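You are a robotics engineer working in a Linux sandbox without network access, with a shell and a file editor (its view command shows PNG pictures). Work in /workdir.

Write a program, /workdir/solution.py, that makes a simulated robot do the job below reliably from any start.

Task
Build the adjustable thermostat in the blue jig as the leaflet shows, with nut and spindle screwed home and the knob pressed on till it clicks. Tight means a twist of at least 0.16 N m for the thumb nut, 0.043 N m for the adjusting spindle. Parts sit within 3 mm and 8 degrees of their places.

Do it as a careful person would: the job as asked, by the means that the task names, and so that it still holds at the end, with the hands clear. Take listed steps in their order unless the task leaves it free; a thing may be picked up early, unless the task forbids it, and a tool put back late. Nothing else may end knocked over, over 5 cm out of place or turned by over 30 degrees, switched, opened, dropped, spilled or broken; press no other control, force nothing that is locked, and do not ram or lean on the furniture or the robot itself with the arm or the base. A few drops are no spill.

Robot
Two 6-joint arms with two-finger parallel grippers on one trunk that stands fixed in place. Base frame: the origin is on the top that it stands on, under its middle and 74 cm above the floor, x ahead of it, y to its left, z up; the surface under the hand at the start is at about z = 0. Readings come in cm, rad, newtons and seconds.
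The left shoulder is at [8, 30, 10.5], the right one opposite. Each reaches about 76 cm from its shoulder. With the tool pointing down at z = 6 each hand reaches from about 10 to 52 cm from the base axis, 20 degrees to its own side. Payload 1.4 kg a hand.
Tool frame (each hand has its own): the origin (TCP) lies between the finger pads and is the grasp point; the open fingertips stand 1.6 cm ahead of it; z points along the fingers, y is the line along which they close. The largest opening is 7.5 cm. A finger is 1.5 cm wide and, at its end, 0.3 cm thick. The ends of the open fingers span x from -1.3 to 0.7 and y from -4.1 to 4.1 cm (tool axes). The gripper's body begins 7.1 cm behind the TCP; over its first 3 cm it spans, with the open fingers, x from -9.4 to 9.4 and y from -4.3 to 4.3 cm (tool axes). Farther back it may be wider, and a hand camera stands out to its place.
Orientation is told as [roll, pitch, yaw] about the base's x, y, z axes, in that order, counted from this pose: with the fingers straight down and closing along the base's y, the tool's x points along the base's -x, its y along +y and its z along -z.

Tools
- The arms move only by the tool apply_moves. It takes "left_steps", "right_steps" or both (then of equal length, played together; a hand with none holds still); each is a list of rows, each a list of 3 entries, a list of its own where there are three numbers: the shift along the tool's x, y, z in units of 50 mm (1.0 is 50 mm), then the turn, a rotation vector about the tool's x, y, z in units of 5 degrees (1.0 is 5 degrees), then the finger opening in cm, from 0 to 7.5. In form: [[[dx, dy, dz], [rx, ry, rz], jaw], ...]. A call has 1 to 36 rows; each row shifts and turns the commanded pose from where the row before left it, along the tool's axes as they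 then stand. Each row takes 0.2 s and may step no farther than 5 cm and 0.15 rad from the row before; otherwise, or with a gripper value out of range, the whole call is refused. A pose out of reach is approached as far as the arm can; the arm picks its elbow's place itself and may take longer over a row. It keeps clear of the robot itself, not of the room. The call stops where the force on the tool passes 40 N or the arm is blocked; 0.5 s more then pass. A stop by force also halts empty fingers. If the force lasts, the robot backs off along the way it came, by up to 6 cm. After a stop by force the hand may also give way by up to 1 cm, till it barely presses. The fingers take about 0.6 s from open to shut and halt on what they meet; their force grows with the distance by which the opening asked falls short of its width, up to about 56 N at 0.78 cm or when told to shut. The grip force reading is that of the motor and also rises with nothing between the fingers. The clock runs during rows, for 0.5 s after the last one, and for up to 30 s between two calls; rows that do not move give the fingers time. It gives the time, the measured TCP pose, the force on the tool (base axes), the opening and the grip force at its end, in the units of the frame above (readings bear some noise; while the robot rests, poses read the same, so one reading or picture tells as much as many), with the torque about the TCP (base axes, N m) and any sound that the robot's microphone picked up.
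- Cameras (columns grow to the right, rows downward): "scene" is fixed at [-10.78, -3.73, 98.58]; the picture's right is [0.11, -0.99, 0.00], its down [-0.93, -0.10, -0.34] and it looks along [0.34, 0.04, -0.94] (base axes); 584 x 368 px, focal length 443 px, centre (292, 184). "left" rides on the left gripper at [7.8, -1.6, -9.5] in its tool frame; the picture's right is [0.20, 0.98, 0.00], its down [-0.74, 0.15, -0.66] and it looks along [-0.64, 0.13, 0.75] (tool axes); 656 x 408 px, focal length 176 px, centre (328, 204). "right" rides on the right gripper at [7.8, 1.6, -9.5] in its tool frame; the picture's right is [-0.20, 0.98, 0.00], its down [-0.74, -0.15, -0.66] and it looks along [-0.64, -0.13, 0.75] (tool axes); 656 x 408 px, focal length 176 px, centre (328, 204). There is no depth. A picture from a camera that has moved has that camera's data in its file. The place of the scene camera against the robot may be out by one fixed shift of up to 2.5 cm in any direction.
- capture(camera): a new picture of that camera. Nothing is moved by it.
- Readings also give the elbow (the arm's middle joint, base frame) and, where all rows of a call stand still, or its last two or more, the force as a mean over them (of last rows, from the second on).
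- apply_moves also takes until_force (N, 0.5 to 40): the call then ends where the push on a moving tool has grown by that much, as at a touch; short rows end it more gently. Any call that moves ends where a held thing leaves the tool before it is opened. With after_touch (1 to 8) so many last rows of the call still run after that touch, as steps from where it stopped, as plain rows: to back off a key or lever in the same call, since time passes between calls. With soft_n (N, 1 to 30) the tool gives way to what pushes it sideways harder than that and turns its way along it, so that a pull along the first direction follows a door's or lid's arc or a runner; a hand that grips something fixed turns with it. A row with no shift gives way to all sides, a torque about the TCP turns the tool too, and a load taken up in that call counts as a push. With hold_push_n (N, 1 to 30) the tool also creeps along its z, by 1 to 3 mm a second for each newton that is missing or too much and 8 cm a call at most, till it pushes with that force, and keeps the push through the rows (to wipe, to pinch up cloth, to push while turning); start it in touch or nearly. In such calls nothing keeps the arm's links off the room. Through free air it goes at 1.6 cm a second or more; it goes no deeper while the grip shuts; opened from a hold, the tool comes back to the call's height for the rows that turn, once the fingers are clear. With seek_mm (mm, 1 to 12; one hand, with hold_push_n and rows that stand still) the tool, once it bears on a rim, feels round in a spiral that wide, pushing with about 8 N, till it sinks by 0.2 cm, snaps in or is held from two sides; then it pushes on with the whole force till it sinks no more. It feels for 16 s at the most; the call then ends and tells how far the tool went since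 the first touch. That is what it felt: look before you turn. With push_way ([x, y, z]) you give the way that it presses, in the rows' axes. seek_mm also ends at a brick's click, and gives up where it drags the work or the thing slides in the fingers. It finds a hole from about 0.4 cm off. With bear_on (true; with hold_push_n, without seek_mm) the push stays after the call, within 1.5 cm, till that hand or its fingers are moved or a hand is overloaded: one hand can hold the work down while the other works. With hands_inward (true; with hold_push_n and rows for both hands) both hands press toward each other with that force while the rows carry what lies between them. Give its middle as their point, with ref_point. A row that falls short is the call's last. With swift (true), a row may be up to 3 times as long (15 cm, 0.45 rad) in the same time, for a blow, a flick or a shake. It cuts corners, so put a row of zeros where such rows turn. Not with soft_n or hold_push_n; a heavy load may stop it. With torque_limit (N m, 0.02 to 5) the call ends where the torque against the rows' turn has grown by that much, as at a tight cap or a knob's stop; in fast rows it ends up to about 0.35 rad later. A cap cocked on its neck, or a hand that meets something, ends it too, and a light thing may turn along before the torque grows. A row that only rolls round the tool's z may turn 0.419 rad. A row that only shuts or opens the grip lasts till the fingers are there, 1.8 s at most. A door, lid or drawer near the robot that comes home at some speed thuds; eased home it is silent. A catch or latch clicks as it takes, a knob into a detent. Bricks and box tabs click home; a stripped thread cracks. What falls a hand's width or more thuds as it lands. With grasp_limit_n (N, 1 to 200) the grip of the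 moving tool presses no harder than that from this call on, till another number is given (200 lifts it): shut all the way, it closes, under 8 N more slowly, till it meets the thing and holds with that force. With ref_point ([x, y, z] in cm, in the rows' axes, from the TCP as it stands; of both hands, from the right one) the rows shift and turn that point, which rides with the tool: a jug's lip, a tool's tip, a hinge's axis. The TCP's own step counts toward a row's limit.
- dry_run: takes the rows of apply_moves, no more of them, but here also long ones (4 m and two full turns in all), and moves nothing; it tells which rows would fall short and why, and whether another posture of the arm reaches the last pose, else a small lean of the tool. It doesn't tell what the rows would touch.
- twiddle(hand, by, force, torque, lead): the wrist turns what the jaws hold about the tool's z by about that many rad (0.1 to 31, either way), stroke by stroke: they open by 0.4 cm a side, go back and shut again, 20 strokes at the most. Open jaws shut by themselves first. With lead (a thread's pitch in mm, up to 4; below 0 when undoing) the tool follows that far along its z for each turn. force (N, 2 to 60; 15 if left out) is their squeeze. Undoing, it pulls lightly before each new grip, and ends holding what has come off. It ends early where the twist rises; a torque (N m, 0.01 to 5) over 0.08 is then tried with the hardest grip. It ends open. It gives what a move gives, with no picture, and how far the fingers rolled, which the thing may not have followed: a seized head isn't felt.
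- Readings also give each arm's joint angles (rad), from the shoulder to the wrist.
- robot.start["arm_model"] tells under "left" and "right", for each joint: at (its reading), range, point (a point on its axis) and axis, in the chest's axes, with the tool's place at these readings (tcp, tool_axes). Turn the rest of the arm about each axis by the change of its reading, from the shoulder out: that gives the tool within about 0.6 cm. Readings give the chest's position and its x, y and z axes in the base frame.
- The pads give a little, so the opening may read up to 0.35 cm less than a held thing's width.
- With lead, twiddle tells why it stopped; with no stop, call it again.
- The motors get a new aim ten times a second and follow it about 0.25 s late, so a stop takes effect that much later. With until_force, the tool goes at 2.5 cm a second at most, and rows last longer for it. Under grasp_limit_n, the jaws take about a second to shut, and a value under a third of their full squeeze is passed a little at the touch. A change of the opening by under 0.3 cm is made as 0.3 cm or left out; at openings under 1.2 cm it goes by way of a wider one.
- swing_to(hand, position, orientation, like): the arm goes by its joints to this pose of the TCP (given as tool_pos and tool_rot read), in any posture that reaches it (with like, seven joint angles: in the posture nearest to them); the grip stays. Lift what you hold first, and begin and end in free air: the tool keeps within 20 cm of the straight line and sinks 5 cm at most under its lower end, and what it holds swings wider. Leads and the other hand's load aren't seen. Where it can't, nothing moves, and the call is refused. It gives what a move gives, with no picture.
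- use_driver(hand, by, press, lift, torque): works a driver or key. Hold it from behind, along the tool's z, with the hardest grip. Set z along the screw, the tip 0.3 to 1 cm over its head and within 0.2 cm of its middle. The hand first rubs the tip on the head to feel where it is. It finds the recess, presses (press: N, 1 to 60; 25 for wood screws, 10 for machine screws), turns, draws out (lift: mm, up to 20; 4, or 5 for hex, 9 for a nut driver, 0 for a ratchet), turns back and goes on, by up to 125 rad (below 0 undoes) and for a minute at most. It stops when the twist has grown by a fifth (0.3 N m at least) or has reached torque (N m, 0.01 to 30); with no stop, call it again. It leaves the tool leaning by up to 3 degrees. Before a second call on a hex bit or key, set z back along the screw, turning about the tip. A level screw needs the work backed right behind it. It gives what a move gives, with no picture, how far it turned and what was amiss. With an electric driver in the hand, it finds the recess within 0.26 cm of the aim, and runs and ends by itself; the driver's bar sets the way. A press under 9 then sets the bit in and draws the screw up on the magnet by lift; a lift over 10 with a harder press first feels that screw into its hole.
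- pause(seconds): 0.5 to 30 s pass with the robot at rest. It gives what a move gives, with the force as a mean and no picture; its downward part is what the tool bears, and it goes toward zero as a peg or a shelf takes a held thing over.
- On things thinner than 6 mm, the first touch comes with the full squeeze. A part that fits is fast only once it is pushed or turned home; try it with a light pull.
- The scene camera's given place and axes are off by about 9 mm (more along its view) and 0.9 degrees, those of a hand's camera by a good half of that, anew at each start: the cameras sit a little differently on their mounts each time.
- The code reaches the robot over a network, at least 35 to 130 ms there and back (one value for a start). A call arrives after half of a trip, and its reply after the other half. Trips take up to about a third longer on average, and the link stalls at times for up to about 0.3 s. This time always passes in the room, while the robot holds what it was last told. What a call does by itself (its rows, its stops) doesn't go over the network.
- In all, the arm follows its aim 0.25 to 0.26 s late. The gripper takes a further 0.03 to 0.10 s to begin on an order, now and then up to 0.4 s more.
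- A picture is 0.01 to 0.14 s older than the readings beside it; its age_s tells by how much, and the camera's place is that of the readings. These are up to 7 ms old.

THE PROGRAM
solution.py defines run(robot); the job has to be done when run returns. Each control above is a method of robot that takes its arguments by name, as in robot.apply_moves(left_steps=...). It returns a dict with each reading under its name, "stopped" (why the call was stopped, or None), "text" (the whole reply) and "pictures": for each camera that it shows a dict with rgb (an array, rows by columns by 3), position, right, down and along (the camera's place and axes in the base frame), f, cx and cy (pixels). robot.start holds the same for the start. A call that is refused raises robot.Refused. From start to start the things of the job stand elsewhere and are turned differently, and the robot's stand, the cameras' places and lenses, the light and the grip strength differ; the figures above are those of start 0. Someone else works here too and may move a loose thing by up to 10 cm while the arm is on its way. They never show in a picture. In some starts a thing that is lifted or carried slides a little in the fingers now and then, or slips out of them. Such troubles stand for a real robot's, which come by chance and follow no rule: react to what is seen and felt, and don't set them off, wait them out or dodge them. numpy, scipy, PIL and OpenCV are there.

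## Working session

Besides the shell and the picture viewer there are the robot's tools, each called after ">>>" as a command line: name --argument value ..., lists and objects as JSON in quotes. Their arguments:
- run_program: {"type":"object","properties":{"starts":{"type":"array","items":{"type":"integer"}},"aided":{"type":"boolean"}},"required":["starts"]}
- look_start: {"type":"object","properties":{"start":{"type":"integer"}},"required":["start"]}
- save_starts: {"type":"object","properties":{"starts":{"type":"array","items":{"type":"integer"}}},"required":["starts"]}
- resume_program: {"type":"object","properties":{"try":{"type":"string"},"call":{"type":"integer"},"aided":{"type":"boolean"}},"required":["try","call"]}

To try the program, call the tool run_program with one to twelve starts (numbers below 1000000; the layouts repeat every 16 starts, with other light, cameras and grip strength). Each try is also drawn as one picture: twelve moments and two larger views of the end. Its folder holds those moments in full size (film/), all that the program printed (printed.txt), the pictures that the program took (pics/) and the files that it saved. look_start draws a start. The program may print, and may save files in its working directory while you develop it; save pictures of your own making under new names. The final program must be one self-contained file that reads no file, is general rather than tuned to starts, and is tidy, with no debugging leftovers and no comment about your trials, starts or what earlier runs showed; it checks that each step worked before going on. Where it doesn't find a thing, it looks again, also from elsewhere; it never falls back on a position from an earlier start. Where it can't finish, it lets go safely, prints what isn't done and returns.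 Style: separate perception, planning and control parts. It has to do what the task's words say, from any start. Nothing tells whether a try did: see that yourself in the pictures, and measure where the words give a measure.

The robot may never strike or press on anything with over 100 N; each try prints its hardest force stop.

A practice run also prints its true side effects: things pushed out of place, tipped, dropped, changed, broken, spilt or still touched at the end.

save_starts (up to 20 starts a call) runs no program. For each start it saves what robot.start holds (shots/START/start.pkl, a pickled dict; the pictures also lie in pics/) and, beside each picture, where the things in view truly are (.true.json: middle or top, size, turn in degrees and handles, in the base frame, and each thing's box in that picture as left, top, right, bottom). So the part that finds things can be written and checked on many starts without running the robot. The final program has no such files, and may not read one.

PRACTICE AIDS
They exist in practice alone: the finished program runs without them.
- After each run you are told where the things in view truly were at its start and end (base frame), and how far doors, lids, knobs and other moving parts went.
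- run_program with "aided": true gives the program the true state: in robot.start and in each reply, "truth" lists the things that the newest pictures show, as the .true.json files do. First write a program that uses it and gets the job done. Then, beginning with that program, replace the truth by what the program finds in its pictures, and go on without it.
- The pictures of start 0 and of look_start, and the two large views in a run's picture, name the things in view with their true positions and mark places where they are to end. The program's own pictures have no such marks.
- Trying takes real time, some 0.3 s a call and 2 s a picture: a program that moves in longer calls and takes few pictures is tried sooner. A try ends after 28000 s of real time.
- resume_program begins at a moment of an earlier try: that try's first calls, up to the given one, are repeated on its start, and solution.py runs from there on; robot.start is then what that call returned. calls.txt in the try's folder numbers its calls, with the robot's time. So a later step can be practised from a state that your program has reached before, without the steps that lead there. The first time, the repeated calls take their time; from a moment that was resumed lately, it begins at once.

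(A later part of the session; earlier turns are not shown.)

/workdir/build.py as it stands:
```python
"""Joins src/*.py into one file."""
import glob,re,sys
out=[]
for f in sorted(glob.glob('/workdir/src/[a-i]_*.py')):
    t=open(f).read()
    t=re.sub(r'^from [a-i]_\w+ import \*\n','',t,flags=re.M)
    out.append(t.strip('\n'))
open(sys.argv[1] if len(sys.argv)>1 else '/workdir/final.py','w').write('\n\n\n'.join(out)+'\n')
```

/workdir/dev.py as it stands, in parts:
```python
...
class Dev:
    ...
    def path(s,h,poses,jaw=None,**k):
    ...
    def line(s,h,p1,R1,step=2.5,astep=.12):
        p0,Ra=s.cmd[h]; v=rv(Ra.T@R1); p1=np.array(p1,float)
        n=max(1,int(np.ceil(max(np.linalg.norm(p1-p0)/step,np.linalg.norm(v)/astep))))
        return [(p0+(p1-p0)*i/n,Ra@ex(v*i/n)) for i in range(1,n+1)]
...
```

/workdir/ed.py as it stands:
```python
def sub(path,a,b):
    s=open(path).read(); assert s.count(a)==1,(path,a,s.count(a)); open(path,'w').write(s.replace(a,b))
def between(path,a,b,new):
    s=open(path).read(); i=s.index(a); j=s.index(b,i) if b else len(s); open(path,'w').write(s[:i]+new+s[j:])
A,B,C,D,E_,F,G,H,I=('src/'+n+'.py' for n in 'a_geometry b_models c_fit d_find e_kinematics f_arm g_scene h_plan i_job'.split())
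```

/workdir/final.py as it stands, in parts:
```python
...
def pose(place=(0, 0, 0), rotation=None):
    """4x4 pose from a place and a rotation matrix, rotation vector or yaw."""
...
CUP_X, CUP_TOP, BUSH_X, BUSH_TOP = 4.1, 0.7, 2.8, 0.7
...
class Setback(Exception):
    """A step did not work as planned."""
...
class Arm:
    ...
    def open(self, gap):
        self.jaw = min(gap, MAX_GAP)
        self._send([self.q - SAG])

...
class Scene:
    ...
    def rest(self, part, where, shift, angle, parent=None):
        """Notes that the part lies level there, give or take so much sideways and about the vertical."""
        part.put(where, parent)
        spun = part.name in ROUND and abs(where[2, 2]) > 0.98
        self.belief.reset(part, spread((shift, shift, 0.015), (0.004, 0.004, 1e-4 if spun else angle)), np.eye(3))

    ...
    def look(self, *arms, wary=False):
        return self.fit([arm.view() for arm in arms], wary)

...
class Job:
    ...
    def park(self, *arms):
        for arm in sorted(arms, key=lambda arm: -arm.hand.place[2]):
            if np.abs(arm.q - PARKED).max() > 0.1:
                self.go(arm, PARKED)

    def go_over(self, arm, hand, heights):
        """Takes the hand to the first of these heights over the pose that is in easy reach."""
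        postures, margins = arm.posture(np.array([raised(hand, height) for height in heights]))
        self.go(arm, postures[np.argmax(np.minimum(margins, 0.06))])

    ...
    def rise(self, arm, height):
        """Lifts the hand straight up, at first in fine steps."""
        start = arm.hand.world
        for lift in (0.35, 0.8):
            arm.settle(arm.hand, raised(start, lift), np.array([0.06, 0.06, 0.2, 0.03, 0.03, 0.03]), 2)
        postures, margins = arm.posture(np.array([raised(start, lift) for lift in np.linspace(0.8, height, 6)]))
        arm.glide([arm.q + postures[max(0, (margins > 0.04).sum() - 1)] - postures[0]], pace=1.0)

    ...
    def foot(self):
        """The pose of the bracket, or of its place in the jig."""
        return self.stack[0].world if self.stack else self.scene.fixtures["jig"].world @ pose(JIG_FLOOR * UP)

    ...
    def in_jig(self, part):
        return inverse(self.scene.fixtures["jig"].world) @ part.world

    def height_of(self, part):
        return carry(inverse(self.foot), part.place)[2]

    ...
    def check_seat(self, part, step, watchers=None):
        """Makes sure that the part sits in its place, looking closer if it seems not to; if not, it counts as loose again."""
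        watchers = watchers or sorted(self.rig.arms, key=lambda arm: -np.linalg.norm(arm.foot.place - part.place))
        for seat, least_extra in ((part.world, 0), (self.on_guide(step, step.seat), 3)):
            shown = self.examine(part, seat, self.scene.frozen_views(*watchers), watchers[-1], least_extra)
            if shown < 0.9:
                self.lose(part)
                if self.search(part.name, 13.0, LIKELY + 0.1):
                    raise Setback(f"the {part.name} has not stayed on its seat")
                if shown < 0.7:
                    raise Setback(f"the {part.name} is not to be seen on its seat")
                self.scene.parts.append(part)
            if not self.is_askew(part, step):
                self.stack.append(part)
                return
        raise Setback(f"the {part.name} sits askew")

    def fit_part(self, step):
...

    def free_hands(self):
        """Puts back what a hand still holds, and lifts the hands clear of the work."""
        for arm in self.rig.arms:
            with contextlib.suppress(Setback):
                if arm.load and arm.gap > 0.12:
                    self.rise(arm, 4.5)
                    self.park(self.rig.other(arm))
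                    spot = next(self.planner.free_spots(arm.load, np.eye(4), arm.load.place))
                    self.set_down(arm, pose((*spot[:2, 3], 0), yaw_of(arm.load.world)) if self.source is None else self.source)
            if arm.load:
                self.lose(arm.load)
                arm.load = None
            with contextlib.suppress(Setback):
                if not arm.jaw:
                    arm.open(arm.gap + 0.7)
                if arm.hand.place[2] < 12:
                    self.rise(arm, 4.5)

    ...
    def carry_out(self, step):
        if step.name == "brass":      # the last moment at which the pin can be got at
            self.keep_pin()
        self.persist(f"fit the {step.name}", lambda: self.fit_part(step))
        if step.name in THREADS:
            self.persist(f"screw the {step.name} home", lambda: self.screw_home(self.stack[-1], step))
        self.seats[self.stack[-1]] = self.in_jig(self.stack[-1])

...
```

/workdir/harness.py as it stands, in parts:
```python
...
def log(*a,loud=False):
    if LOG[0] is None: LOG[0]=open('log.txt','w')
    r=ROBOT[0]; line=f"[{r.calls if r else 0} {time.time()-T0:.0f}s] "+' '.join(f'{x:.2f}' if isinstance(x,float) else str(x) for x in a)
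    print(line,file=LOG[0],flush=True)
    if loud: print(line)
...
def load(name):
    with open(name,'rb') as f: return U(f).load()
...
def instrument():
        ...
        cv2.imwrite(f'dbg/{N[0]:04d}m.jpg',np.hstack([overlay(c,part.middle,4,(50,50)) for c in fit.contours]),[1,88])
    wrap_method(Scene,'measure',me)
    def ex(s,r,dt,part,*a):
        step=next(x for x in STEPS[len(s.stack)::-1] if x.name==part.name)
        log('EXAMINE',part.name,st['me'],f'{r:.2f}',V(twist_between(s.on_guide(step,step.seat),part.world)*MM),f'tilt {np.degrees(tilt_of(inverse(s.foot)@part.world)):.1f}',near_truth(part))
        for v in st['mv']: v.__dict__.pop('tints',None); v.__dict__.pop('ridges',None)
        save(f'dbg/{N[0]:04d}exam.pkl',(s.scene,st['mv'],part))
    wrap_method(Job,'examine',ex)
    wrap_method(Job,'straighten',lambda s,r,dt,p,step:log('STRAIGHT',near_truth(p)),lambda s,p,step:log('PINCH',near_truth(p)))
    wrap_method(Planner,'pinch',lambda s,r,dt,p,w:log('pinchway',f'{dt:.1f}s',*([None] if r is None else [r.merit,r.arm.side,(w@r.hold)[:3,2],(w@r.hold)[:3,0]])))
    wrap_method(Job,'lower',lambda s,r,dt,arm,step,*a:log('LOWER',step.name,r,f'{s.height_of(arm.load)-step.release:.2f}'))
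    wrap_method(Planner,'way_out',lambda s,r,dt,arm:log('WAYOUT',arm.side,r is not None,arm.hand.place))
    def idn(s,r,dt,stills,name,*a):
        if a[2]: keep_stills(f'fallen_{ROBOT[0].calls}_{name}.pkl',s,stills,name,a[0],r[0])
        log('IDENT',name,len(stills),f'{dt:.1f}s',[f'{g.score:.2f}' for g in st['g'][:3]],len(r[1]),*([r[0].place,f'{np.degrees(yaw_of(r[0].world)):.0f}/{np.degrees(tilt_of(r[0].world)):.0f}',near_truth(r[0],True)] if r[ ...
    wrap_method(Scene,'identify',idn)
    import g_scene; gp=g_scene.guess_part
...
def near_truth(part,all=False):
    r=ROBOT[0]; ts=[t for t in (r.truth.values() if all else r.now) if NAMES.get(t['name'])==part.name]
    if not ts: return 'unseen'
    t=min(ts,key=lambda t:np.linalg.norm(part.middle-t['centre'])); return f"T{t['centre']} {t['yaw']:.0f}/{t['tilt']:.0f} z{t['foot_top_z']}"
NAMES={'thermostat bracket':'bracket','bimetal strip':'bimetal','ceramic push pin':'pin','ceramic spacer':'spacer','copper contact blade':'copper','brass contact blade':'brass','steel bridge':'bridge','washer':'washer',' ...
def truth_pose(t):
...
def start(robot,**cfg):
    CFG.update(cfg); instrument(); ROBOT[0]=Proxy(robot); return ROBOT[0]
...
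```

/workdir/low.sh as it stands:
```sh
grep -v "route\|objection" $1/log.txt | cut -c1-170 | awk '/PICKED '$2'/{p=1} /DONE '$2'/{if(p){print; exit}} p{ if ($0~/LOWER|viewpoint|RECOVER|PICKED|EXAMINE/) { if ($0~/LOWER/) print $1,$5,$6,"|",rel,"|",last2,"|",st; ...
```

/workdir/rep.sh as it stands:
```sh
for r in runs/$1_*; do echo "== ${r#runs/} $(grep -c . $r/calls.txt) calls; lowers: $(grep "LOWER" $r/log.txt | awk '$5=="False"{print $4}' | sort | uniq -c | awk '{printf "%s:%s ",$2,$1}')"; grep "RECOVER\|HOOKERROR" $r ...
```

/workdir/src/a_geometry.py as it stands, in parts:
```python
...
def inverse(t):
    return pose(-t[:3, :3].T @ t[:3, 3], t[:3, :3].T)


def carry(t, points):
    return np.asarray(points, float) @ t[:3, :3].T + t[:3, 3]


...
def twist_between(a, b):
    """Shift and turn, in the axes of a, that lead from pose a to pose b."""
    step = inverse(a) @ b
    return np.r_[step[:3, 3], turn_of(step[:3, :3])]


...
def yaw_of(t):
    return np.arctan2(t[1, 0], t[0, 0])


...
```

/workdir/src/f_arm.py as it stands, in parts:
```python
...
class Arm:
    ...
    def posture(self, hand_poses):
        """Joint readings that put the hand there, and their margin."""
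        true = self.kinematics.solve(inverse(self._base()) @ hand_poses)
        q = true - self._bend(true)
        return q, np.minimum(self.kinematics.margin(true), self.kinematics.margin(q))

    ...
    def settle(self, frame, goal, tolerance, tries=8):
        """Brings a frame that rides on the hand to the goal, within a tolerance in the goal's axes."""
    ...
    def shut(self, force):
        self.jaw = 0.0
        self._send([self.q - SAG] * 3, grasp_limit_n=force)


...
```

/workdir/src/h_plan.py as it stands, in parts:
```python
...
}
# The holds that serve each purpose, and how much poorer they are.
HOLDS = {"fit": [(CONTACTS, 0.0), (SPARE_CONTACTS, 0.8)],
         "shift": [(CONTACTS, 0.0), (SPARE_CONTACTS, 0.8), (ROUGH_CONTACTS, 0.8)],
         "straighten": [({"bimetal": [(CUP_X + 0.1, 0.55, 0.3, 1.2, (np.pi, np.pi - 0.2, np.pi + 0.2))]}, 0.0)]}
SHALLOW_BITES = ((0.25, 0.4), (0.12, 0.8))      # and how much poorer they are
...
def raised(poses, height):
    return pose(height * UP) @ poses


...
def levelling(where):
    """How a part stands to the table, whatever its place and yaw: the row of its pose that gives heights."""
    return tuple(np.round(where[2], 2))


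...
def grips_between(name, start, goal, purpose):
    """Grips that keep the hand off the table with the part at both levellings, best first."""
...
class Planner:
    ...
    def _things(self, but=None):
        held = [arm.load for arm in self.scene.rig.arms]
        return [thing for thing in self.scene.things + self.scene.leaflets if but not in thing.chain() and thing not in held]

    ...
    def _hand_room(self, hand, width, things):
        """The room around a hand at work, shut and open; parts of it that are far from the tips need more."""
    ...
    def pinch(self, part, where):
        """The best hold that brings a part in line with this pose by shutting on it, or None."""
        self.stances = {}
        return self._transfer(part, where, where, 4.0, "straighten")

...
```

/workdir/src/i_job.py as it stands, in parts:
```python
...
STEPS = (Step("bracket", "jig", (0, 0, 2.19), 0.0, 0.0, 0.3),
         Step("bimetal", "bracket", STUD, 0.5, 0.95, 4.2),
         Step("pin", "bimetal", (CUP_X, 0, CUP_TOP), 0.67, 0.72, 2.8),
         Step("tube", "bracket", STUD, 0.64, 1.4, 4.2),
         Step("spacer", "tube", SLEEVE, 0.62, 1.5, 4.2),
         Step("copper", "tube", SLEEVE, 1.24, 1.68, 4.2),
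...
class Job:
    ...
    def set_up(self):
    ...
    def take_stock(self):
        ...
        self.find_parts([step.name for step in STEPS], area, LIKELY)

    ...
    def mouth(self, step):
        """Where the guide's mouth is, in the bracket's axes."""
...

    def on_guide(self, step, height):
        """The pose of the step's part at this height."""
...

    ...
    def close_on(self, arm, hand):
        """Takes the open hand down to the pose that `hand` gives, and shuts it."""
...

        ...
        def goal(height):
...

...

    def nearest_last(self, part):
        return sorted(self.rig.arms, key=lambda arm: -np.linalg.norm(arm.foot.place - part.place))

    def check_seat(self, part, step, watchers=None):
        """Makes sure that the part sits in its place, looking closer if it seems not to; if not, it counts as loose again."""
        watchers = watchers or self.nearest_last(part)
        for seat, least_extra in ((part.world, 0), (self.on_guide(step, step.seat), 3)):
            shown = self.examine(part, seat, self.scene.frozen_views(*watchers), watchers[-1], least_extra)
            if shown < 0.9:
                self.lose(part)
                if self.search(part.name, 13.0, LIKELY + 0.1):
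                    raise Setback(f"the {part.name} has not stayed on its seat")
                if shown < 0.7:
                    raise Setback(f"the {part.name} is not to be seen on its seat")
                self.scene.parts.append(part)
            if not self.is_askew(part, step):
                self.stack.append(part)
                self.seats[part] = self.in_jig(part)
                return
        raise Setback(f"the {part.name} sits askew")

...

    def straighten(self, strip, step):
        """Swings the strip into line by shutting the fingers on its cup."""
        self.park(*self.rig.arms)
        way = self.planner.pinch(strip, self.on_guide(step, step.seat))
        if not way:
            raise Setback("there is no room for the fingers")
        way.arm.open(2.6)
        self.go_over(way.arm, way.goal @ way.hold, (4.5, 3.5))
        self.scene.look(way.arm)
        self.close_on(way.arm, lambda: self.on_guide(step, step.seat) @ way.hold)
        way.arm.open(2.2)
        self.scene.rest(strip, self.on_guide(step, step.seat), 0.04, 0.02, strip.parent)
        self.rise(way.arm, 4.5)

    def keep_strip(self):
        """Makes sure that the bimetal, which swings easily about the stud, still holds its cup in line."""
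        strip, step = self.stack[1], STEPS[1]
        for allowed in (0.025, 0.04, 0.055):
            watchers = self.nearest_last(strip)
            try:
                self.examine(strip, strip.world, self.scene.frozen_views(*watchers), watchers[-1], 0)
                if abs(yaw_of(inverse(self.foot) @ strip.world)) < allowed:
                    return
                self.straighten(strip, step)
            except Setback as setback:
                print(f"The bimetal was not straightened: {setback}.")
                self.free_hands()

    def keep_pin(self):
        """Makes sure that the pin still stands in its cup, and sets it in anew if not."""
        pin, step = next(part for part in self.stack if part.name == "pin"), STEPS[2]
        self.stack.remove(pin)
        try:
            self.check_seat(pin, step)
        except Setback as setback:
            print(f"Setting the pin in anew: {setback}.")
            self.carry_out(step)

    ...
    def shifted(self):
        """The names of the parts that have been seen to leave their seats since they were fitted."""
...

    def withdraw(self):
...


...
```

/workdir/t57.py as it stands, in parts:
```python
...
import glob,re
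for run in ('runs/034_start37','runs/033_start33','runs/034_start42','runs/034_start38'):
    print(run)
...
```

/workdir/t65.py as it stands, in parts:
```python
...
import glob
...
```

```bash
cd /workdir && cat > t66.py <<'E'
from harness import *
import glob
for r in ('034_start38','034_start47','039_start60','039_start50','039_start53'):
    job,calls,truth=load(f'runs/{r}/ck_7.pkl')
    strip,pin=job.stack[1],next(p for p in job.stack if p.name=='pin'); pin.put(pin.world,strip)
    w=job.on_guide(STEPS[1],.5)
    gs=grips_between('bimetal',levelling(w),levelling(w),'straighten')
    g=gs[0]; hand=w@g.hand
    print(r,len(gs),[(t.name,*[round(float(job.planner._hand_room(raised(hand,l),g.width,[t])),2) for l in (0,.5)]) for t in job.planner._things(strip) if job.planner._hand_room(hand,g.width,[t])<.6], np.degrees(yaw_of(inverse(job.foot)@job.stack[5].world)).round(1),truth[('copper contact blade',)]['yaw'])
    print([a.posture(np.array([w@g.hand for g in gs[:3]]))[1] for a in job.rig.arms], job.rig.arms[0].kinematics.range[5])
E
./py t66.py 2>&1; grep -h FINAL runs/039_*/log.txt | python3 -c "
import sys
for l in sys.stdin:
    d={t[0]:t[2] for t in eval(l.split('FINAL')[1])}; print([round(d[k]) for k in ('bimetal','copper','brass','bridge')])"
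```

```text
034_start38 78 [('jig', -0.91, -0.43), ('board', -0.91, -0.43), ('rack', -0.91, -0.43), ('bracket', -0.91, -0.43), ('bridge', -0.91, -0.43), ('copper', -0.91, -0.43), ('brass', -0.91, -0.43), ('spindle', -0.91, -0.43), ('spacer', -0.91, -0.43), ('spacer', -0.91, -0.43), ('spacer', -0.91, -0.43), ('ring', -0.91, -0.43), ('nut', -0.91, -0.43), ('knob', -0.91, -0.43), ('washer', -0.91, -0.43), ('tube', -0.91, -0.43), ('leaflet', -0.91, -0.43), ('leaflet', -0.91, -0.43)] 0.6 -89.0
[array([-0.43, -0.21, -0.65]), array([0.41, 0.41, 0.43])] [-2.06  2.06]
034_start47 78 [('jig', -0.88, -0.38), ('board', -0.88, -0.38), ('rack', -0.88, -0.38), ('bridge', -0.88, -0.38), ('copper', -0.88, -0.38), ('brass', -0.88, -0.38), ('spindle', -0.88, -0.38), ('spacer', -0.88, -0.38), ('spacer', -0.88, -0.38), ('ring', -0.88, -0.38), ('nut', -0.88, -0.38), ('knob', -0.88, -0.38), ('washer', -0.88, -0.38), ('tube', -0.88, -0.38), ('bracket', -0.88, -0.38), ('leaflet', -0.88, -0.38), ('leaflet', -0.88, -0.38)] 1.1 -89.0
[array([-0.62, -0.4 , -0.84]), array([0.54, 0.54, 0.54])] [-2.06  2.06]
039_start60 78 [('jig', 0.41, 0.7), ('bracket', 0.12, 0.16), ('copper', 0.09, 0.11)] -2.6 -92.0
[array([-0.42, -0.19, -0.65]), array([0.37, 0.36, 0.38])] [-2.06  2.06]
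039_start50 78 [('jig', -0.14, 0.36), ('board', -0.14, 0.36), ('rack', -0.14, 0.36), ('bracket', -0.14, 0.16), ('bridge', -0.14, 0.36), ('copper', -0.14, 0.13), ('brass', -0.14, 0.36), ('spindle', -0.14, 0.36), ('spacer', -0.14, 0.36), ('spacer', -0.14, 0.36), ('spacer', -0.14, 0.36), ('ring', -0.14, 0.36), ('nut', -0.14, 0.36), ('knob', -0.14, 0.36), ('washer', -0.14, 0.36), ('tube', -0.14, 0.36), ('leaflet', -0.14, 0.36), ('leaflet', -0.14, 0.36)] -1.7 -91.0
[array([-0.43, -0.2 , -0.65]), array([0.31, 0.3 , 0.32])] [-2.06  2.06]
039_start53 78 [('jig', 0.42, 0.7), ('bracket', 0.12, 0.16), ('copper', 0.17, 0.19)] -0.7 -91.0
[array([-0.42, -0.2 , -0.64]), array([0.41, 0.4 , 0.42])] [-2.06  2.06]
[-89, -90, -90, -91]
[-89, -91, -88, -91]
[-89, -90, -90, -91]
[-90, -94, -93, -90]
[-89, -90, -91, -90]
[-88, -90, -90, -90]
[-86, -90, -91, -91]
[-88, -90, -90, -90]
[-90, -92, -90, -90]
[-25, -25, -25, -26]
[-90, -91, -90, -91]
[-91, -90, -90, -90]
```

```bash
cd /workdir && cat > t67.py <<'E'
from harness import *
import glob
for f in sorted(glob.glob('runs/039_*/ck_8.pkl')+glob.glob('runs/034_*/ck_8.pkl')):
    job,calls,truth=load(f)
    strip,pin=job.stack[1],next(p for p in job.stack if p.name=='pin')
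    print(f[5:16],f"cup {10*job.mouth(STEPS[2])[1]:.1f} pin {10*carry(inverse(job.foot),pin.middle)[1]:.1f} true {41*np.radians(truth[('bimetal strip',)]['yaw']+90):.1f} {10*(truth[('ceramic push pin',)]['centre'][0]-truth[('thermostat bracket',)]['centre'][0]):.0f}")
E
./py t67.py 2>&1
```

```text
034_start36 cup 2.4 pin 1.5 true 1.4 1
034_start37 cup 1.0 pin 0.1 true 0.7 1
034_start38 cup 1.7 pin 1.3 true 1.4 2
034_start40 cup 1.5 pin 1.1 true 1.4 1
034_start41 cup 1.8 pin 1.8 true 2.1 1
034_start42 cup 0.7 pin 0.9 true 0.7 1
034_start43 cup 3.6 pin 3.1 true 2.9 3
034_start45 cup 2.1 pin 0.8 true 0.0 0
034_start47 cup -1.1 pin -1.4 true -1.4 -1
034_start48 cup 2.5 pin 2.6 true 2.1 3
039_start49 cup 1.5 pin 1.6 true 1.4 1
039_start50 cup 1.2 pin 1.1 true 1.4 1
039_start51 cup 1.1 pin 1.3 true 1.4 2
039_start52 cup 1.8 pin 1.3 true 1.4 1
039_start53 cup 1.3 pin 0.5 true 0.7 0
039_start54 cup 2.1 pin 1.8 true 2.1 1
039_start55 cup 3.2 pin 3.0 true 2.9 3
039_start56 cup 2.5 pin 2.3 true 2.1 2
039_start57 cup 1.7 pin 0.9 true 1.4 0
039_start58 cup 0.2 pin 0.2 true 0.7 0
039_start59 cup 0.1 pin 0.1 true 0.0 0
039_start60 cup -0.1 pin -0.6 true -1.4 -1
```

```bash
cd /workdir && cat > e_tmp.py <<'E'
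from ed import *
sub(H,'''         "straighten": [({"bimetal": [(CUP_X + 0.1, 0.55, 0.3, 1.2, (np.pi, np.pi - 0.2, np.pi + 0.2))]}, 0.0)]}''','''         "straighten": [(CUP_CONTACTS, 0.0)]}''')
sub(H,'''# The holds that serve each purpose''','''CUP_CONTACTS = {"bimetal": [(CUP_X + 0.1, 0.55, 0.3, 1.3, (np.pi,)), (CUP_X - 0.1, 0.55, 0.3, 1.3, (2.6, 2.9, -2.9, -2.6))]}
# The holds that serve each purpose''')
sub(I,'''    def nearest_last(self, part):
        return sorted(self.rig.arms, key=lambda arm: -np.linalg.norm(arm.foot.place - part.place))

''','')
sub(I,'watchers = watchers or self.nearest_last(part)','watchers = watchers or sorted(self.rig.arms, key=lambda arm: -np.linalg.norm(arm.foot.place - part.place))')
sub(I,'''                self.stack.append(part)
                self.seats[part] = self.in_jig(part)
                return
''','''                self.stack.append(part)
                return self.note_seat(part)
''')
sub(I,'''            self.seats[self.stack[-1]] = self.in_jig(self.stack[-1])''','''            self.note_seat(self.stack[-1])''')
sub(I,'''    def height_of(self, part):''','''    def note_seat(self, part):
        """Notes where a fitted part is to stay: as it is, on the jig's middle line."""
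        self.seats[part] = pose((0, -self.in_jig(part)[1, 3], 0)) @ self.in_jig(part)

    def height_of(self, part):''')
between(I,'    def straighten(self, strip, step):','    def free_hands','''    def straighten(self, strip, step):
        """Swings the strip about the stud into line by shutting the fingers on its cup."""
        self.park(*self.rig.arms)
        way = self.planner.pinch(strip, self.on_guide(step, step.seat))
        if not way:
            raise Setback("there is no room for the hand")
        way.arm.open(2.6)
        self.go_over(way.arm, way.goal @ way.hold, (4.5, 3.5))
        self.scene.look(way.arm)
        self.close_on(way.arm, lambda: self.on_guide(step, step.seat) @ way.hold)
        way.arm.open(2.2)
        self.scene.rest(strip, self.on_guide(step, step.seat), 0.03, 0.025, strip.parent)
        self.rise(way.arm, 4.5)

    def check_pin(self):
        """Makes sure that the pin still stands in its cup, or sets it in anew; tells how far out of line it is."""
        pin, step = next(part for part in self.stack if part.name == "pin"), STEPS[2]
        self.stack.remove(pin)
        try:
            self.check_seat(pin, step)
        except Setback as setback:
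            print(f"Setting the pin in anew: {setback}.")
            self.carry_out(step)
        return abs(carry(inverse(self.foot), self.stack[-1].middle)[1])

    def keep_pin(self):
        """Sees to it that the bimetal, which swings at the least touch, holds the pin in line."""
        for allowed in (0.16, 0.21, 0.26, np.inf):
            if self.check_pin() < allowed:
                return
            try:
                self.straighten(self.stack[1], STEPS[1])
            except Setback as setback:
                print(f"The bimetal was not straightened: {setback}.")
                self.free_hands()

''')
E
python3 e_tmp.py && ./py t65.py 2>&1 | sed 's/np.float64//g; s/array//g; s/[(),]//g' && python3 build.py final.py && python3 lint.py final.py
```

```text
034_start36 [22.41 10.94] 2.9 -88.0 1.1s -1.33 'right' [-0.01  0.   -1.  ] [-0. -1. -0.] 0.21 [2.8]
034_start37 [26.47  1.  ] 0.6 -89.0 1.2s -1.13 'right' [-0.  0. -1.] [-0.23 -0.97 -0.  ] 0.41 [2.8]
034_start38 [26.73  1.02] 2.8 -88.0 1.2s None
034_start40 [22.25  6.08] 2.0 -88.0 1.1s -1.05 'right' [-0. -0. -1.] [ 0. -1.  0.] 0.35 [2.8]
034_start41 [23.2  15.84] 2.6 -87.0 1.1s -2.05 'right' [ 0.    0.17 -0.98] [-0.02 -0.98 -0.17] 0.16 [2.8]
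034_start42 [26.89  0.83] 1.3 -89.0 1.2s -1.06 'right' [-0. -0. -1.] [-0.25 -0.97  0.  ] 0.4 [2.8]
034_start43 [27.48 -4.29] 4.7 -86.0 1.2s -1.16 'right' [-0.01 -0.09 -1.  ] [-0.02 -1.    0.09] 0.4 [2.8]
034_start45 [22.95  5.86] 2.9 -90.0 1.3s -1.05 'right' [ 0. -0. -1.] [-0. -1.  0.] 0.35 [2.8]
034_start47 [23.26 -9.28] -1.9 -92.0 1.2s -1.25 'right' [ 0.02  0.08 -1.  ] [-0.26 -0.96 -0.09] 0.61 [2.8]
034_start48 [27.92 11.27] 3.0 -87.0 1.1s -1.45 'right' [ 0.05  0.18 -0.98] [-0.23 -0.96 -0.18] 0.29 [2.8]
039_start49 [27.75  1.06] 1.6 -88.0 2.2s -1.17 'right' [-0.   -0.08 -1.  ] [ 0.01 -1.    0.08] 0.29 [2.8]
039_start50 [23.16  5.99] 2.0 -88.0 1.1s -1.44 'right' [-0.03  0.08 -1.  ] [ 0.24 -0.97 -0.09] 0.42 [2.8]
039_start51 [22.6   5.89] 1.3 -88.0 1.2s -1.11 'right' [-0.  0. -1.] [-0.01 -1.   -0.  ] 0.36 [2.8]
039_start52 [22.52 11.14] 2.5 -88.0 1.1s -1.37 'right' [-0.01  0.   -1.  ] [-0. -1. -0.] 0.21 [2.8]
039_start53 [26.66  1.06] 1.9 -89.0 1.3s -0.98 'right' [-0.01 -0.09 -1.  ] [ 0.   -1.    0.09] 0.31 [2.8]
039_start54 [26.71  1.07] 2.9 -87.0 1.2s -1.02 'right' [-0.01  0.   -1.  ] [-0.23 -0.97  0.  ] 0.4 [2.8]
039_start55 [23.27  1.12] 4.3 -86.0 1.2s -1.19 'right' [-0. -0. -1.] [ 0.01 -1.    0.  ] 0.38 [2.8]
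039_start56 [22.2   6.08] 3.4 -87.0 1.1s -1.18 'right' [-0.01 -0.   -1.  ] [ 0. -1.  0.] 0.35 [2.8]
039_start57 [23.12 15.75] 1.8 -88.0 1.1s -2.05 'right' [-0.    0.17 -0.98] [-0.02 -0.98 -0.17] 0.16 [2.8]
039_start58 [26.95  0.75] 0.2 -89.0 1.4s -0.97 'right' [-0.01 -0.09 -1.  ] [-0.   -1.    0.09] 0.32 [2.8]
039_start59 [27.4  -4.37] 0.4 -90.0 1.3s -0.91 'right' [-0.01 -0.09 -1.  ] [-0.02 -1.    0.09] 0.4 [2.8]
039_start60 [22.62  5.8 ] -1.1 -92.0 1.1s -1.07 'right' [-0.01  0.   -1.  ] [-0. -1. -0.] 0.37 [2.8]
once: ['run']
undefined: ['reason', 'refusal', 'setback']
long lines 0 130
1528 def open(self, gap):
1645 trial = self._fit(views, [part], only=[part])
1646 if trial.evidence(part) > need and trial.match(part, faint=True) > 0.66:
1647 best, need, fit = self.belief.snapshot(), trial.evidence(part), trial
2519 print(f"Trying again to thread the {step.name} on: {setback}.")
2683 print(f"Setting the pin in anew: {setback}.")
2695 print(f"The bimetal was not straightened: {setback}.")
2724 print(f"Trying again to {what}: {setback}.")
2758 print(f"All parts are fitted, but not in place any more: {shifted}." if shifted else "The thermostat is built.")
2760 print(f"Stopped, as {reason}. Not done: {', '.join(step.name for step in steps)}.")
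```

```bash
cd /workdir && cat > sol_pinch.py <<'E'
import sys; sys.path.insert(0,'/workdir')
from harness import *
def run(robot):
    robot=start(robot); job=Job(robot); rnd=np.random.default_rng(int(abs(robot.start['left_tool_pos'][0])*100))
    cp=Job.check_pin; n={'pin':0,'drop':0}
    def check_pin(s):
        r=cp(s); n['pin']+=1; log('PINOFF',f'{r:.2f}',near_truth(s.stack[1])); return 1.0 if n['pin']==1 else r
    Job.check_pin=check_pin
    lo=Job.lower
    def lower(s,arm,step,goal,watchers):
        if step.name=='washer' and n['drop']<DROPS:
            n['drop']+=1; a=rnd.uniform(0,6.28); d=rnd.uniform(.25,.5)*np.array([np.cos(a),np.sin(a),0])
            arm.settle(arm.load,pose(d)@goal(4.2+rnd.uniform(.2,.8)),np.array([.06,.06,.1,.04,.04,.2]))
            arm.open(arm.gap+.4); arm.shut(20.); log('DROPPED',d)
            raise Setback('dropped for a test')
        return lo(s,arm,step,goal,watchers)
    Job.lower=lower
    try:
        job.set_up(); job.take_stock()
        for step in STEPS[:NSTEPS]: job.carry_out(step)
        log('SHIFTED',job.shifted(),np.max([np.abs(twist_between(job.seats[p],job.in_jig(p))) for p in job.stack],0),loud=True)
    except Exception: log(traceback.format_exc()[-600:],loud=True)
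    log('END',len(job.stack),loud=True)
    job.withdraw()
    log('FINAL',[(NAMES[t['name']],t['centre'],t['yaw'],t['tilt']) for k,t in robot.truth.items() if t['name'] in NAMES and 'spacer' not in t['name']])
NSTEPS=11; DROPS=2
E
cp sol_pinch.py solution.py
```

```text
(no output)
```

>>> run_program --starts '[69,71]' --aided true

```text
start 69: the program ran to its end; ended at 1384 s after 2330 calls; force stops 0; side effects: none; picture: runs/043_start69/film.png
truly, at the start (base frame, cm): thermostat bracket middle [43.5, -3.5, 2.1], turned -86.0 degrees; bimetal strip middle [25.2, 20.7, 1.8], turned -91.0 degrees; ceramic spacer middle [25.5, -14.6, 2.7], turned -90.0 degrees; copper contact blade middle [29.8, 21.0, 1.6], turned -90.0 degrees; ceramic spacer middle [27.8, -18.7, 1.9], turned -96.0 degrees; brass contact blade middle [34.4, 20.9, 1.4], turned -92.0 degrees; ceramic spacer middle [34.8, -23.2, 1.9], turned -52.0 degrees; steel bridge middle [38.5, 21.3, 1.8], turned -84.0 degrees; washer middle [33.9, -18.7, 1.7], turned -76.0 degrees; red stop ring middle [30.3, -23.4, 2.6], turned -90.0 degrees; thumb nut middle [22.9, 10.3, 0.6], turned 13.0 degrees; adjusting spindle middle [39.3, 9.8, 0.9], turned -35.0 degrees; black knob middle [34.6, -4.3, 0.9], turned 62.0 degrees; stiff-lead thermostat middle [37.6, -41.2, 4.7], turned -84.0 degrees; stiff-lead thermostat middle [31.4, -41.1, 4.7], turned -77.0 degrees; stiff-lead thermostat middle [37.6, -47.3, 4.7], turned -103.0 degrees
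truly, at the end (base frame, cm): thermostat bracket middle [27.5, 1.0, 4.0], turned -90.0 degrees; bimetal strip middle [27.5, 1.2, 2.8], turned -88.0 degrees; square ceramic tube middle [27.5, 3.0, 3.6], turned 90.0 degrees; ceramic spacer middle [25.5, -14.6, 2.7], turned -90.0 degrees; copper contact blade middle [27.5, 2.8, 3.4], turned -89.0 degrees; ceramic spacer middle [27.5, 3.1, 3.6], turned -93.0 degrees; brass contact blade middle [34.4, 20.9, 1.4], turned -92.0 degrees; ceramic spacer middle [27.5, 3.0, 2.9], turned -69.0 degrees; steel bridge middle [38.5, 21.3, 1.8], turned -84.0 degrees; red stop ring middle [30.3, -23.4, 2.6], turned -90.0 degrees; thumb nut middle [22.9, 10.3, 0.6], turned 13.0 degrees; adjusting spindle middle [39.3, 9.8, 0.9], turned -35.0 degrees; black knob middle [34.6, -4.3, 0.9], turned 62.0 degrees; stiff-lead thermostat middle [37.6, -41.2, 4.7], turned -84.0 degrees; stiff-lead thermostat middle [31.4, -41.1, 4.7], turned -77.0 degrees; stiff-lead thermostat middle [37.6, -47.3, 4.7], turned -103.0 degrees
Trying again to fit the bimetal: the fingers missed the bimetal.
[2316 1073s] Traceback (most recent call last):
  File "solution.py", line 20, in run
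    for step in STEPS[:NSTEPS]: job.carry_out(step)
                                ~~~~~~~~~~~~~^^^^^^
  File "/workdir/harness.py", line 63, in g
    t=time.time(); r=f(self,*a,**k)
                     ~^^^^^^^^^^^^^
  File "/workdir/src/i_job.py", line 611, in carry_out
    self.keep_strip()
    ^^^^^^^^^^^^^^^
AttributeError: 'Job' object has no attribute 'keep_strip'

[2316 1073s] END 7

start 71: the program ran to its end; ended at 1250 s after 1885 calls; force stops 0; side effects: none; picture: runs/043_start71/film.png
truly, at the start (base frame, cm): thermostat bracket middle [11.8, 5.9, 2.1], turned -4.0 degrees; bimetal strip middle [19.5, 20.5, 1.8], turned -84.0 degrees; ceramic push pin middle [37.0, 1.1, 0.7], turned -6.0 degrees; square ceramic tube middle [33.6, 14.5, 1.0], turned -137.0 degrees; ceramic spacer middle [20.5, -14.6, 2.7], turned -90.0 degrees; copper contact blade middle [23.2, 19.8, 1.6], turned -91.0 degrees; ceramic spacer middle [29.3, -22.0, 1.9], turned -92.0 degrees; brass contact blade middle [28.6, 21.5, 1.4], turned -90.0 degrees; ceramic spacer middle [23.7, -18.7, 1.9], turned -119.0 degrees; steel bridge middle [34.2, 22.0, 1.8], turned -86.0 degrees; washer middle [30.6, -16.8, 1.7], turned -107.0 degrees; red stop ring middle [25.3, -23.4, 2.6], turned -90.0 degrees; thumb nut middle [40.6, -19.8, 0.6], turned -171.0 degrees; adjusting spindle middle [16.5, -24.5, 0.9], turned 51.0 degrees; black knob middle [19.8, -32.4, 0.9], turned -50.0 degrees; stiff-lead thermostat middle [32.6, -41.2, 4.7], turned -84.0 degrees
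truly, at the end (base frame, cm): thermostat bracket middle [22.5, 1.0, 4.0], turned -90.0 degrees; bimetal strip middle [22.6, 1.2, 2.8], turned -88.0 degrees; ceramic push pin middle [22.7, -1.0, 3.2], turned 110.0 degrees; square ceramic tube middle [22.6, 3.1, 3.6], turned 180.0 degrees; ceramic spacer middle [20.5, -14.6, 2.7], turned -90.0 degrees; copper contact blade middle [22.5, 2.8, 3.4], turned -90.0 degrees; ceramic spacer middle [22.5, 3.0, 2.9], turned -108.0 degrees; brass contact blade middle [28.6, 21.5, 1.4], turned -90.0 degrees; ceramic spacer middle [22.5, 3.0, 3.6], turned -146.0 degrees; steel bridge middle [34.2, 22.0, 1.8], turned -86.0 degrees; washer middle [30.6, -16.8, 1.7], turned -107.0 degrees; red stop ring middle [25.3, -23.4, 2.6], turned -90.0 degrees; thumb nut middle [40.6, -19.8, 0.6], turned -171.0 degrees; adjusting spindle middle [16.5, -24.5, 0.9], turned 51.0 degrees; black knob middle [19.8, -32.4, 0.9], turned -50.0 degrees; thermostat leaflet middle [56.1, 3.9, 13.3], turned -86.0 degrees
[1870 999s] Traceback (most recent call last):
  File "solution.py", line 20, in run
    for step in STEPS[:NSTEPS]: job.carry_out(step)
                                ~~~~~~~~~~~~~^^^^^^
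  File "/workdir/harness.py", line 63, in g
    t=time.time(); r=f(self,*a,**k)
                     ~^^^^^^^^^^^^^
  File "/workdir/src/i_job.py", line 611, in carry_out
    self.keep_strip()
    ^^^^^^^^^^^^^^^
AttributeError: 'Job' object has no attribute 'keep_strip'

[1870 999s] END 7
```

```bash
cd /workdir && python3 - <<'E'
from ed import *
sub(I,"            self.keep_strip()\n","")
open('lint.py','a').write('''
import re,sys
_s=open(sys.argv[1]).read()
_known=set(re.findall(r'def (\\w+)',_s))|{n.attr for n in ast.walk(ast.parse(_s)) if isinstance(n,ast.Attribute) and isinstance(n.ctx,ast.Store)}
print('no such member:',sorted(set(re.findall(r'\\b(?:self|arm|job|scene|planner|belief|rig|fit)\\.(\\w+)',_s))-_known))
''')
E
python3 build.py final.py && python3 lint.py final.py | tail -1; sh rep.sh 043; for r in runs/043_*; do sh low.sh $r tube | cut -c1-120;  sh low.sh $r pin | cut -c1-120; grep "MOVED bim\|DONE bim\|CHECKPOINT 7" $r/log.txt; done; awk '/transfer bimetal/{p=1} /PICKED bimetal/{if(p){print; exit}} p' runs/043_start69/log.txt | grep -v "route\|objection" | sed 's/ sig .*//' | cut -c1-190 | head -40
```

```text
no such member: ['COARSE', 'INNER', 'JOINTS', 'SIDES', '__dict__']
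== 043_start69 2330 calls; lowers: copper:1 
[733 358s] RECOVER the fingers missed the bimetal T[25.4, 20.7, 1.8] -95/0 z[1.4, 2.1]
== 043_start71 1885 calls; lowers: 
[1604 677s] PICKED tube left 0.81 T[30.2, 14.0, 4.2] 121/1 z[3.2, 5.3]
[1608 681s] viewpoint right 0.6s [26.62  3.2   6.31] [-12.93 -10.79  12.32]
[1642 True -0.01 |  | look89 HELD[9 -2 -0|1/1 y-0] |  [-0.0 -0.3 0.1|-21 -23 6]
[1648 725s] EXAMINE tube 0.84/147x2 1.35 [-0.3 0.1 0.3|5 -5 1567] tilt 0.4 T[27.4, 3.1, 3.6] 90/0 z[2.6, 4.6]
[1648 725s] DONE tube T[27.4, 3.1, 3.6] 90/0 z[2.6, 4.6] T[27.5, 1.0, 4.0] -90/0 z[1.9, 6.1]
[1423 578s] PICKED pin right 0.27 T[23.4, -7.1, 3.7] -70/1 z[3.1, 4.4]
[1425 581s] viewpoint left 0.1s [26.73 -0.9   3.21] None
[1429 583s] viewpoint left 2.4s [26.73 -0.9   3.21] [-6.34 14.39 15.09]
[1460 True -0.07 |  | look72  |  [0.4 0.2 0.4|26 -12 -89]
[1473 631s] viewpoint left 0.6s [26.8  -0.88  3.16] [-5.07 -0.05  6.27]
[1478 637s] viewpoint left 0.9s [26.8  -0.88  3.16] [5.55 0.99 6.42]
[1481 642s] EXAMINE pin 0.85/127x4 1.37 [0.0 -0.2 -0.1|1 1 1049] tilt 0.1 T[27.6, -1.1, 3.2] -93/0 z[2.6, 3.9]
[1481 642s] DONE pin T[27.6, -1.1, 3.2] -93/0 z[2.6, 3.9] T[27.5, 1.0, 4.0] -90/0 z[1.9, 6.1]
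[1293 538s] DONE bimetal T[27.5, 1.2, 2.8] -90/0 z[2.4, 3.1] T[27.5, 1.0, 4.0] -90/0 z[1.9, 6.1]
[1460 621s] MOVED bimetal [ 27.5   1.2   2.8 -90.    0. ] -> [ 27.5   1.2   2.8 -89.    2. ]
[1468 627s] MOVED bimetal [ 27.5   1.2   2.8 -89.    2. ] -> [ 27.6   1.2   2.8 -88.    0. ]
[2316 1073s] CHECKPOINT 7 call 2316
[1201 631s] PICKED tube left 0.81 T[33.6, 14.5, 4.0] -137/1 z[2.9, 5.1]
[1206 635s] viewpoint right 1.9s [23.29  3.51  6.31] [  5.78 -17.84   7.56]
[1240 True 0.01 |  | look84 HELD[-8 -5 -0|2/2 y0] |  [0.2 -0.5 -0.1|-21 -14 6]
[1246 678s] EXAMINE tube 0.76/140x2 1.22 [-0.1 -0.2 0.2|1 -7 1568] tilt 0.4 T[22.5, 3.1, 3.6] 179/0 z[2.6, 4.6]
[1246 678s] DONE tube T[22.5, 3.1, 3.6] 179/0 z[2.6, 4.6] T[22.5, 1.0, 4.0] -90/0 z[1.9, 6.1]
[1040 529s] PICKED pin right 0.28 T[37.0, 1.2, 3.2] -7/0 z[2.5, 3.8]
[1045 537s] viewpoint left 0.9s [23.49 -0.61  3.28] [-7.49 18.14  6.66]
[1089 True -0.06 |  | look67 HELD[-8 -5 0|2/2 y0] |  [0.0 0.6 0.7|-34 -24 -12]
[1100 595s] viewpoint left 0.5s [23.57 -0.58  3.17] [ 8.51 -2.32  6.02]
[1105 599s] viewpoint left 0.7s [23.57 -0.58  3.17] [0.83 5.55 6.64]
[1107 601s] EXAMINE pin 0.87/124x4 1.40 [0.2 -0.1 -0.3|55 -8 -2618] tilt 2.3 T[22.7, -1.0, 3.2] 110/0 z[2.6, 3.9]
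[1107 601s] DONE pin T[22.7, -1.0, 3.2] 110/0 z[2.6, 3.9] T[22.5, 1.0, 4.0] -90/0 z[1.9, 6.1]
[923 488s] DONE bimetal T[22.5, 1.2, 2.8] -90/0 z[2.4, 3.1] T[22.5, 1.0, 4.0] -90/0 z[1.9, 6.1]
[1083 579s] MOVED bimetal [ 22.5   1.2   2.8 -90.    0. ] -> [ 22.5   1.1   2.8 -90.    6. ]
[1089 585s] MOVED bimetal [ 22.5   1.1   2.8 -90.    6. ] -> [ 22.6   1.3   2.8 -88.    2. ]
[1095 590s] MOVED bimetal [ 22.6   1.3   2.8 -88.    2. ] -> [ 22.6   1.2   2.8 -88.    0. ]
[1870 999s] CHECKPOINT 7 call 1870
[695 333s] transfer bimetal [24.36 22.66  1.54] 50.7s 362 0 direct 0.69 left contact [-0.53  0.   -0.19] toolz [ 0.07 -0.   -1.  ] toolx [ 0.01  1.   -0.  ] [-0.01  1.   -0.01]
[700 337s]   look33 bimet=0.81/190 jig=0.93/121 l[-2.6 -0.4 0.6|7 -3 4] part [-0.4 -0.9 0.0|-0 1 -3]
[702 339s]   settle True 2 [1.7 -2.0 23.7|-12 -1 4] -> [0.8 -0.3 1.4|8 9 -6]
[703 340s]   look34 bimet=0.84/200 jig=0.94/80 l[-0.4 -0.4 -0.2|2 -2 -0] part [-0.1 -0.1 -0.0|0 0 -0]
[704 341s]   settle True 1 [1.2 -0.5 10.6|6 11 -5] -> [-0.2 -0.3 -0.7|0 -1 -1]
[705 341s]   look35 bimet=0.84/208 jig=0.93/43 l[-0.6 -0.3 0.3|-0 1 -1] part [-0.1 -0.0 0.0|-0 1 -1]
[713 346s]   settle False 8 [0.4 -0.5 6.0|1 -1 -0] -> [-0.3 -0.7 2.4|-8 -12 18]
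[714 347s]   look36 bimet=0.86/214 jig=0.92/37 l[-0.5 -0.3 -0.3|-2 -3 1] part [-0.1 0.0 0.0|0 1 -1]
[722 351s]   settle False 8 [0.3 -0.5 2.7|-7 -9 18] -> [0.2 -0.5 2.6|-9 -8 6]
[723 352s]   look37 bimet=0.84/209 jig=0.94/36 l[-0.2 -0.1 -0.1|-0 1 -0] part [-0.0 -0.0 0.0|0 0 -1]
[731 356s]   settle False 8 [0.5 -0.5 2.6|-9 -9 7] -> [0.3 -0.8 3.0|1 -3 -4]
[732 357s]   look38 bimet=0.83/208 jig=0.92/39 l[-0.3 -0.2 0.3|1 -1 -0] part [-0.0 -0.0 0.0|0 0 -0]
[733 358s] shut 1.14 0.40
[733 358s] RECOVER the fingers missed the bimetal T[25.4, 20.7, 1.8] -95/0 z[1.4, 2.1]
[733 358s] CHECKPOINT r733 call 733
[736 359s]   settle False 2 [0.0 0.2 -3.5|-0 -0 -0] -> [-0.7 0.3 -1.6|0 1 -10]
[738 361s]   settle False 2 [-0.7 0.5 -6.1|0 1 -10] -> [-0.1 0.8 -2.0|14 14 -4]
[744 365s] viewpoint left 0.5s [23.74 23.07  1.  ] [-8.3  -2.18 20.04]
[747 369s]   look39 rack=0.83/306 l[-1.5 -0.3 -0.2|0 0 -1]
[749 370s] viewpoint left 0.7s [21.64 13.35  1.  ] [11.56  1.41 15.22]
[753 376s]   look40 jig=0.85/214 board=0.82/66 rack=0.42/95 l[-1.7 -0.4 -0.5|3 -0 1]
[755 376s] viewpoint left 0.7s [33.19 28.41  1.  ] [-3.04  4.08 17.32]
[759 382s]   look41 rack=0.83/200 l[-1.4 -1.4 1.0|5 -1 -0]
[759 383s] IDENT bimetal 3 1.4s ['1.45', '1.33', '0.90'] 1 [24.89 22.7   1.45] -89/7 T[25.9, 20.7, 1.8] -88/0 z[1.4, 2.1]
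[761 384s] viewpoint left 1.2s [24.88 20.92  1.  ] [ 1.69 -7.85 10.43]
[763 386s]   look42 rack=0.83/326 l[-0.5 -0.6 -1.3|-0 -2 2]
[763 388s] IDENT bimetal 4 2.3s ['1.35', '1.13', '0.65'] 1 [24.88 22.61  1.56] -87/1 T[25.9, 20.7, 1.8] -88/0 z[1.4, 2.1]
[765 390s] viewpoint left 1.4s [24.88 20.92  1.  ] [-2.69 -8.48  9.62]
[768 393s]   look43 rack=0.88/398 l[-0.3 1.2 -0.2|-4 -1 1]
[768 397s] IDENT bimetal 5 3.6s ['1.42', '1.14', '0.61'] 1 [24.87 22.62  1.54] -88/1 T[25.9, 20.7, 1.8] -88/0 z[1.4, 2.1]
[1196 458s] transfer bimetal [24.87 22.62  1.54] 57.2s 425 0 direct 0.84 left contact [-0.08  0.   -0.19] toolz [ 0.   -0.01 -1.  ] toolx [-0.04  1.   -0.01] [-0.01  1.   -0.01]
[1201 463s]   look44 bimet=0.83/199 jig=0.99/100 l[-1.7 -0.1 0.5|3 -1 1] part [-1.1 -0.5 0.0|1 -2 -1]
[1203 464s]   settle True 2 [3.3 1.4 22.5|-14 1 2] -> [0.5 -0.8 1.5|7 18 2]
[1204 465s]   look45 bimet=0.82/205 jig=1.00/78 l[-0.4 -0.3 0.2|-0 -2 -0] part [-0.1 -0.1 0.0|2 3 0]
[1208 467s]   settle True 4 [1.1 -0.6 10.2|5 24 2] -> [-0.1 -0.3 1.4|-21 -7 -2]
[1209 468s]   look46 bimet=0.82/213 jig=0.98/51 l[-0.4 -0.4 0.2|-1 2 -0] part [-0.1 -0.0 0.0|1 2 0]
[1217 472s]   settle False 8 [0.4 0.1 8.2|-21 -6 -2] -> [-0.4 0.5 2.0|-13 -21 16]
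[1218 473s]   look47 bimet=0.88/220 jig=1.00/34 l[-0.3 -0.7 0.1|0 -0 0] part [-0.1 -0.0 0.1|5 2 -1]
[1226 477s]   settle False 8 [-0.0 1.2 1.8|-18 -19 17] -> [-0.6 0.8 1.8|-19 -20 9]
[1227 478s]   look48 bimet=0.85/219 jig=1.00/34 l[-0.5 -0.3 -0.0|1 -1 1] part [-0.1 -0.0 0.1|2 1 -1]
```

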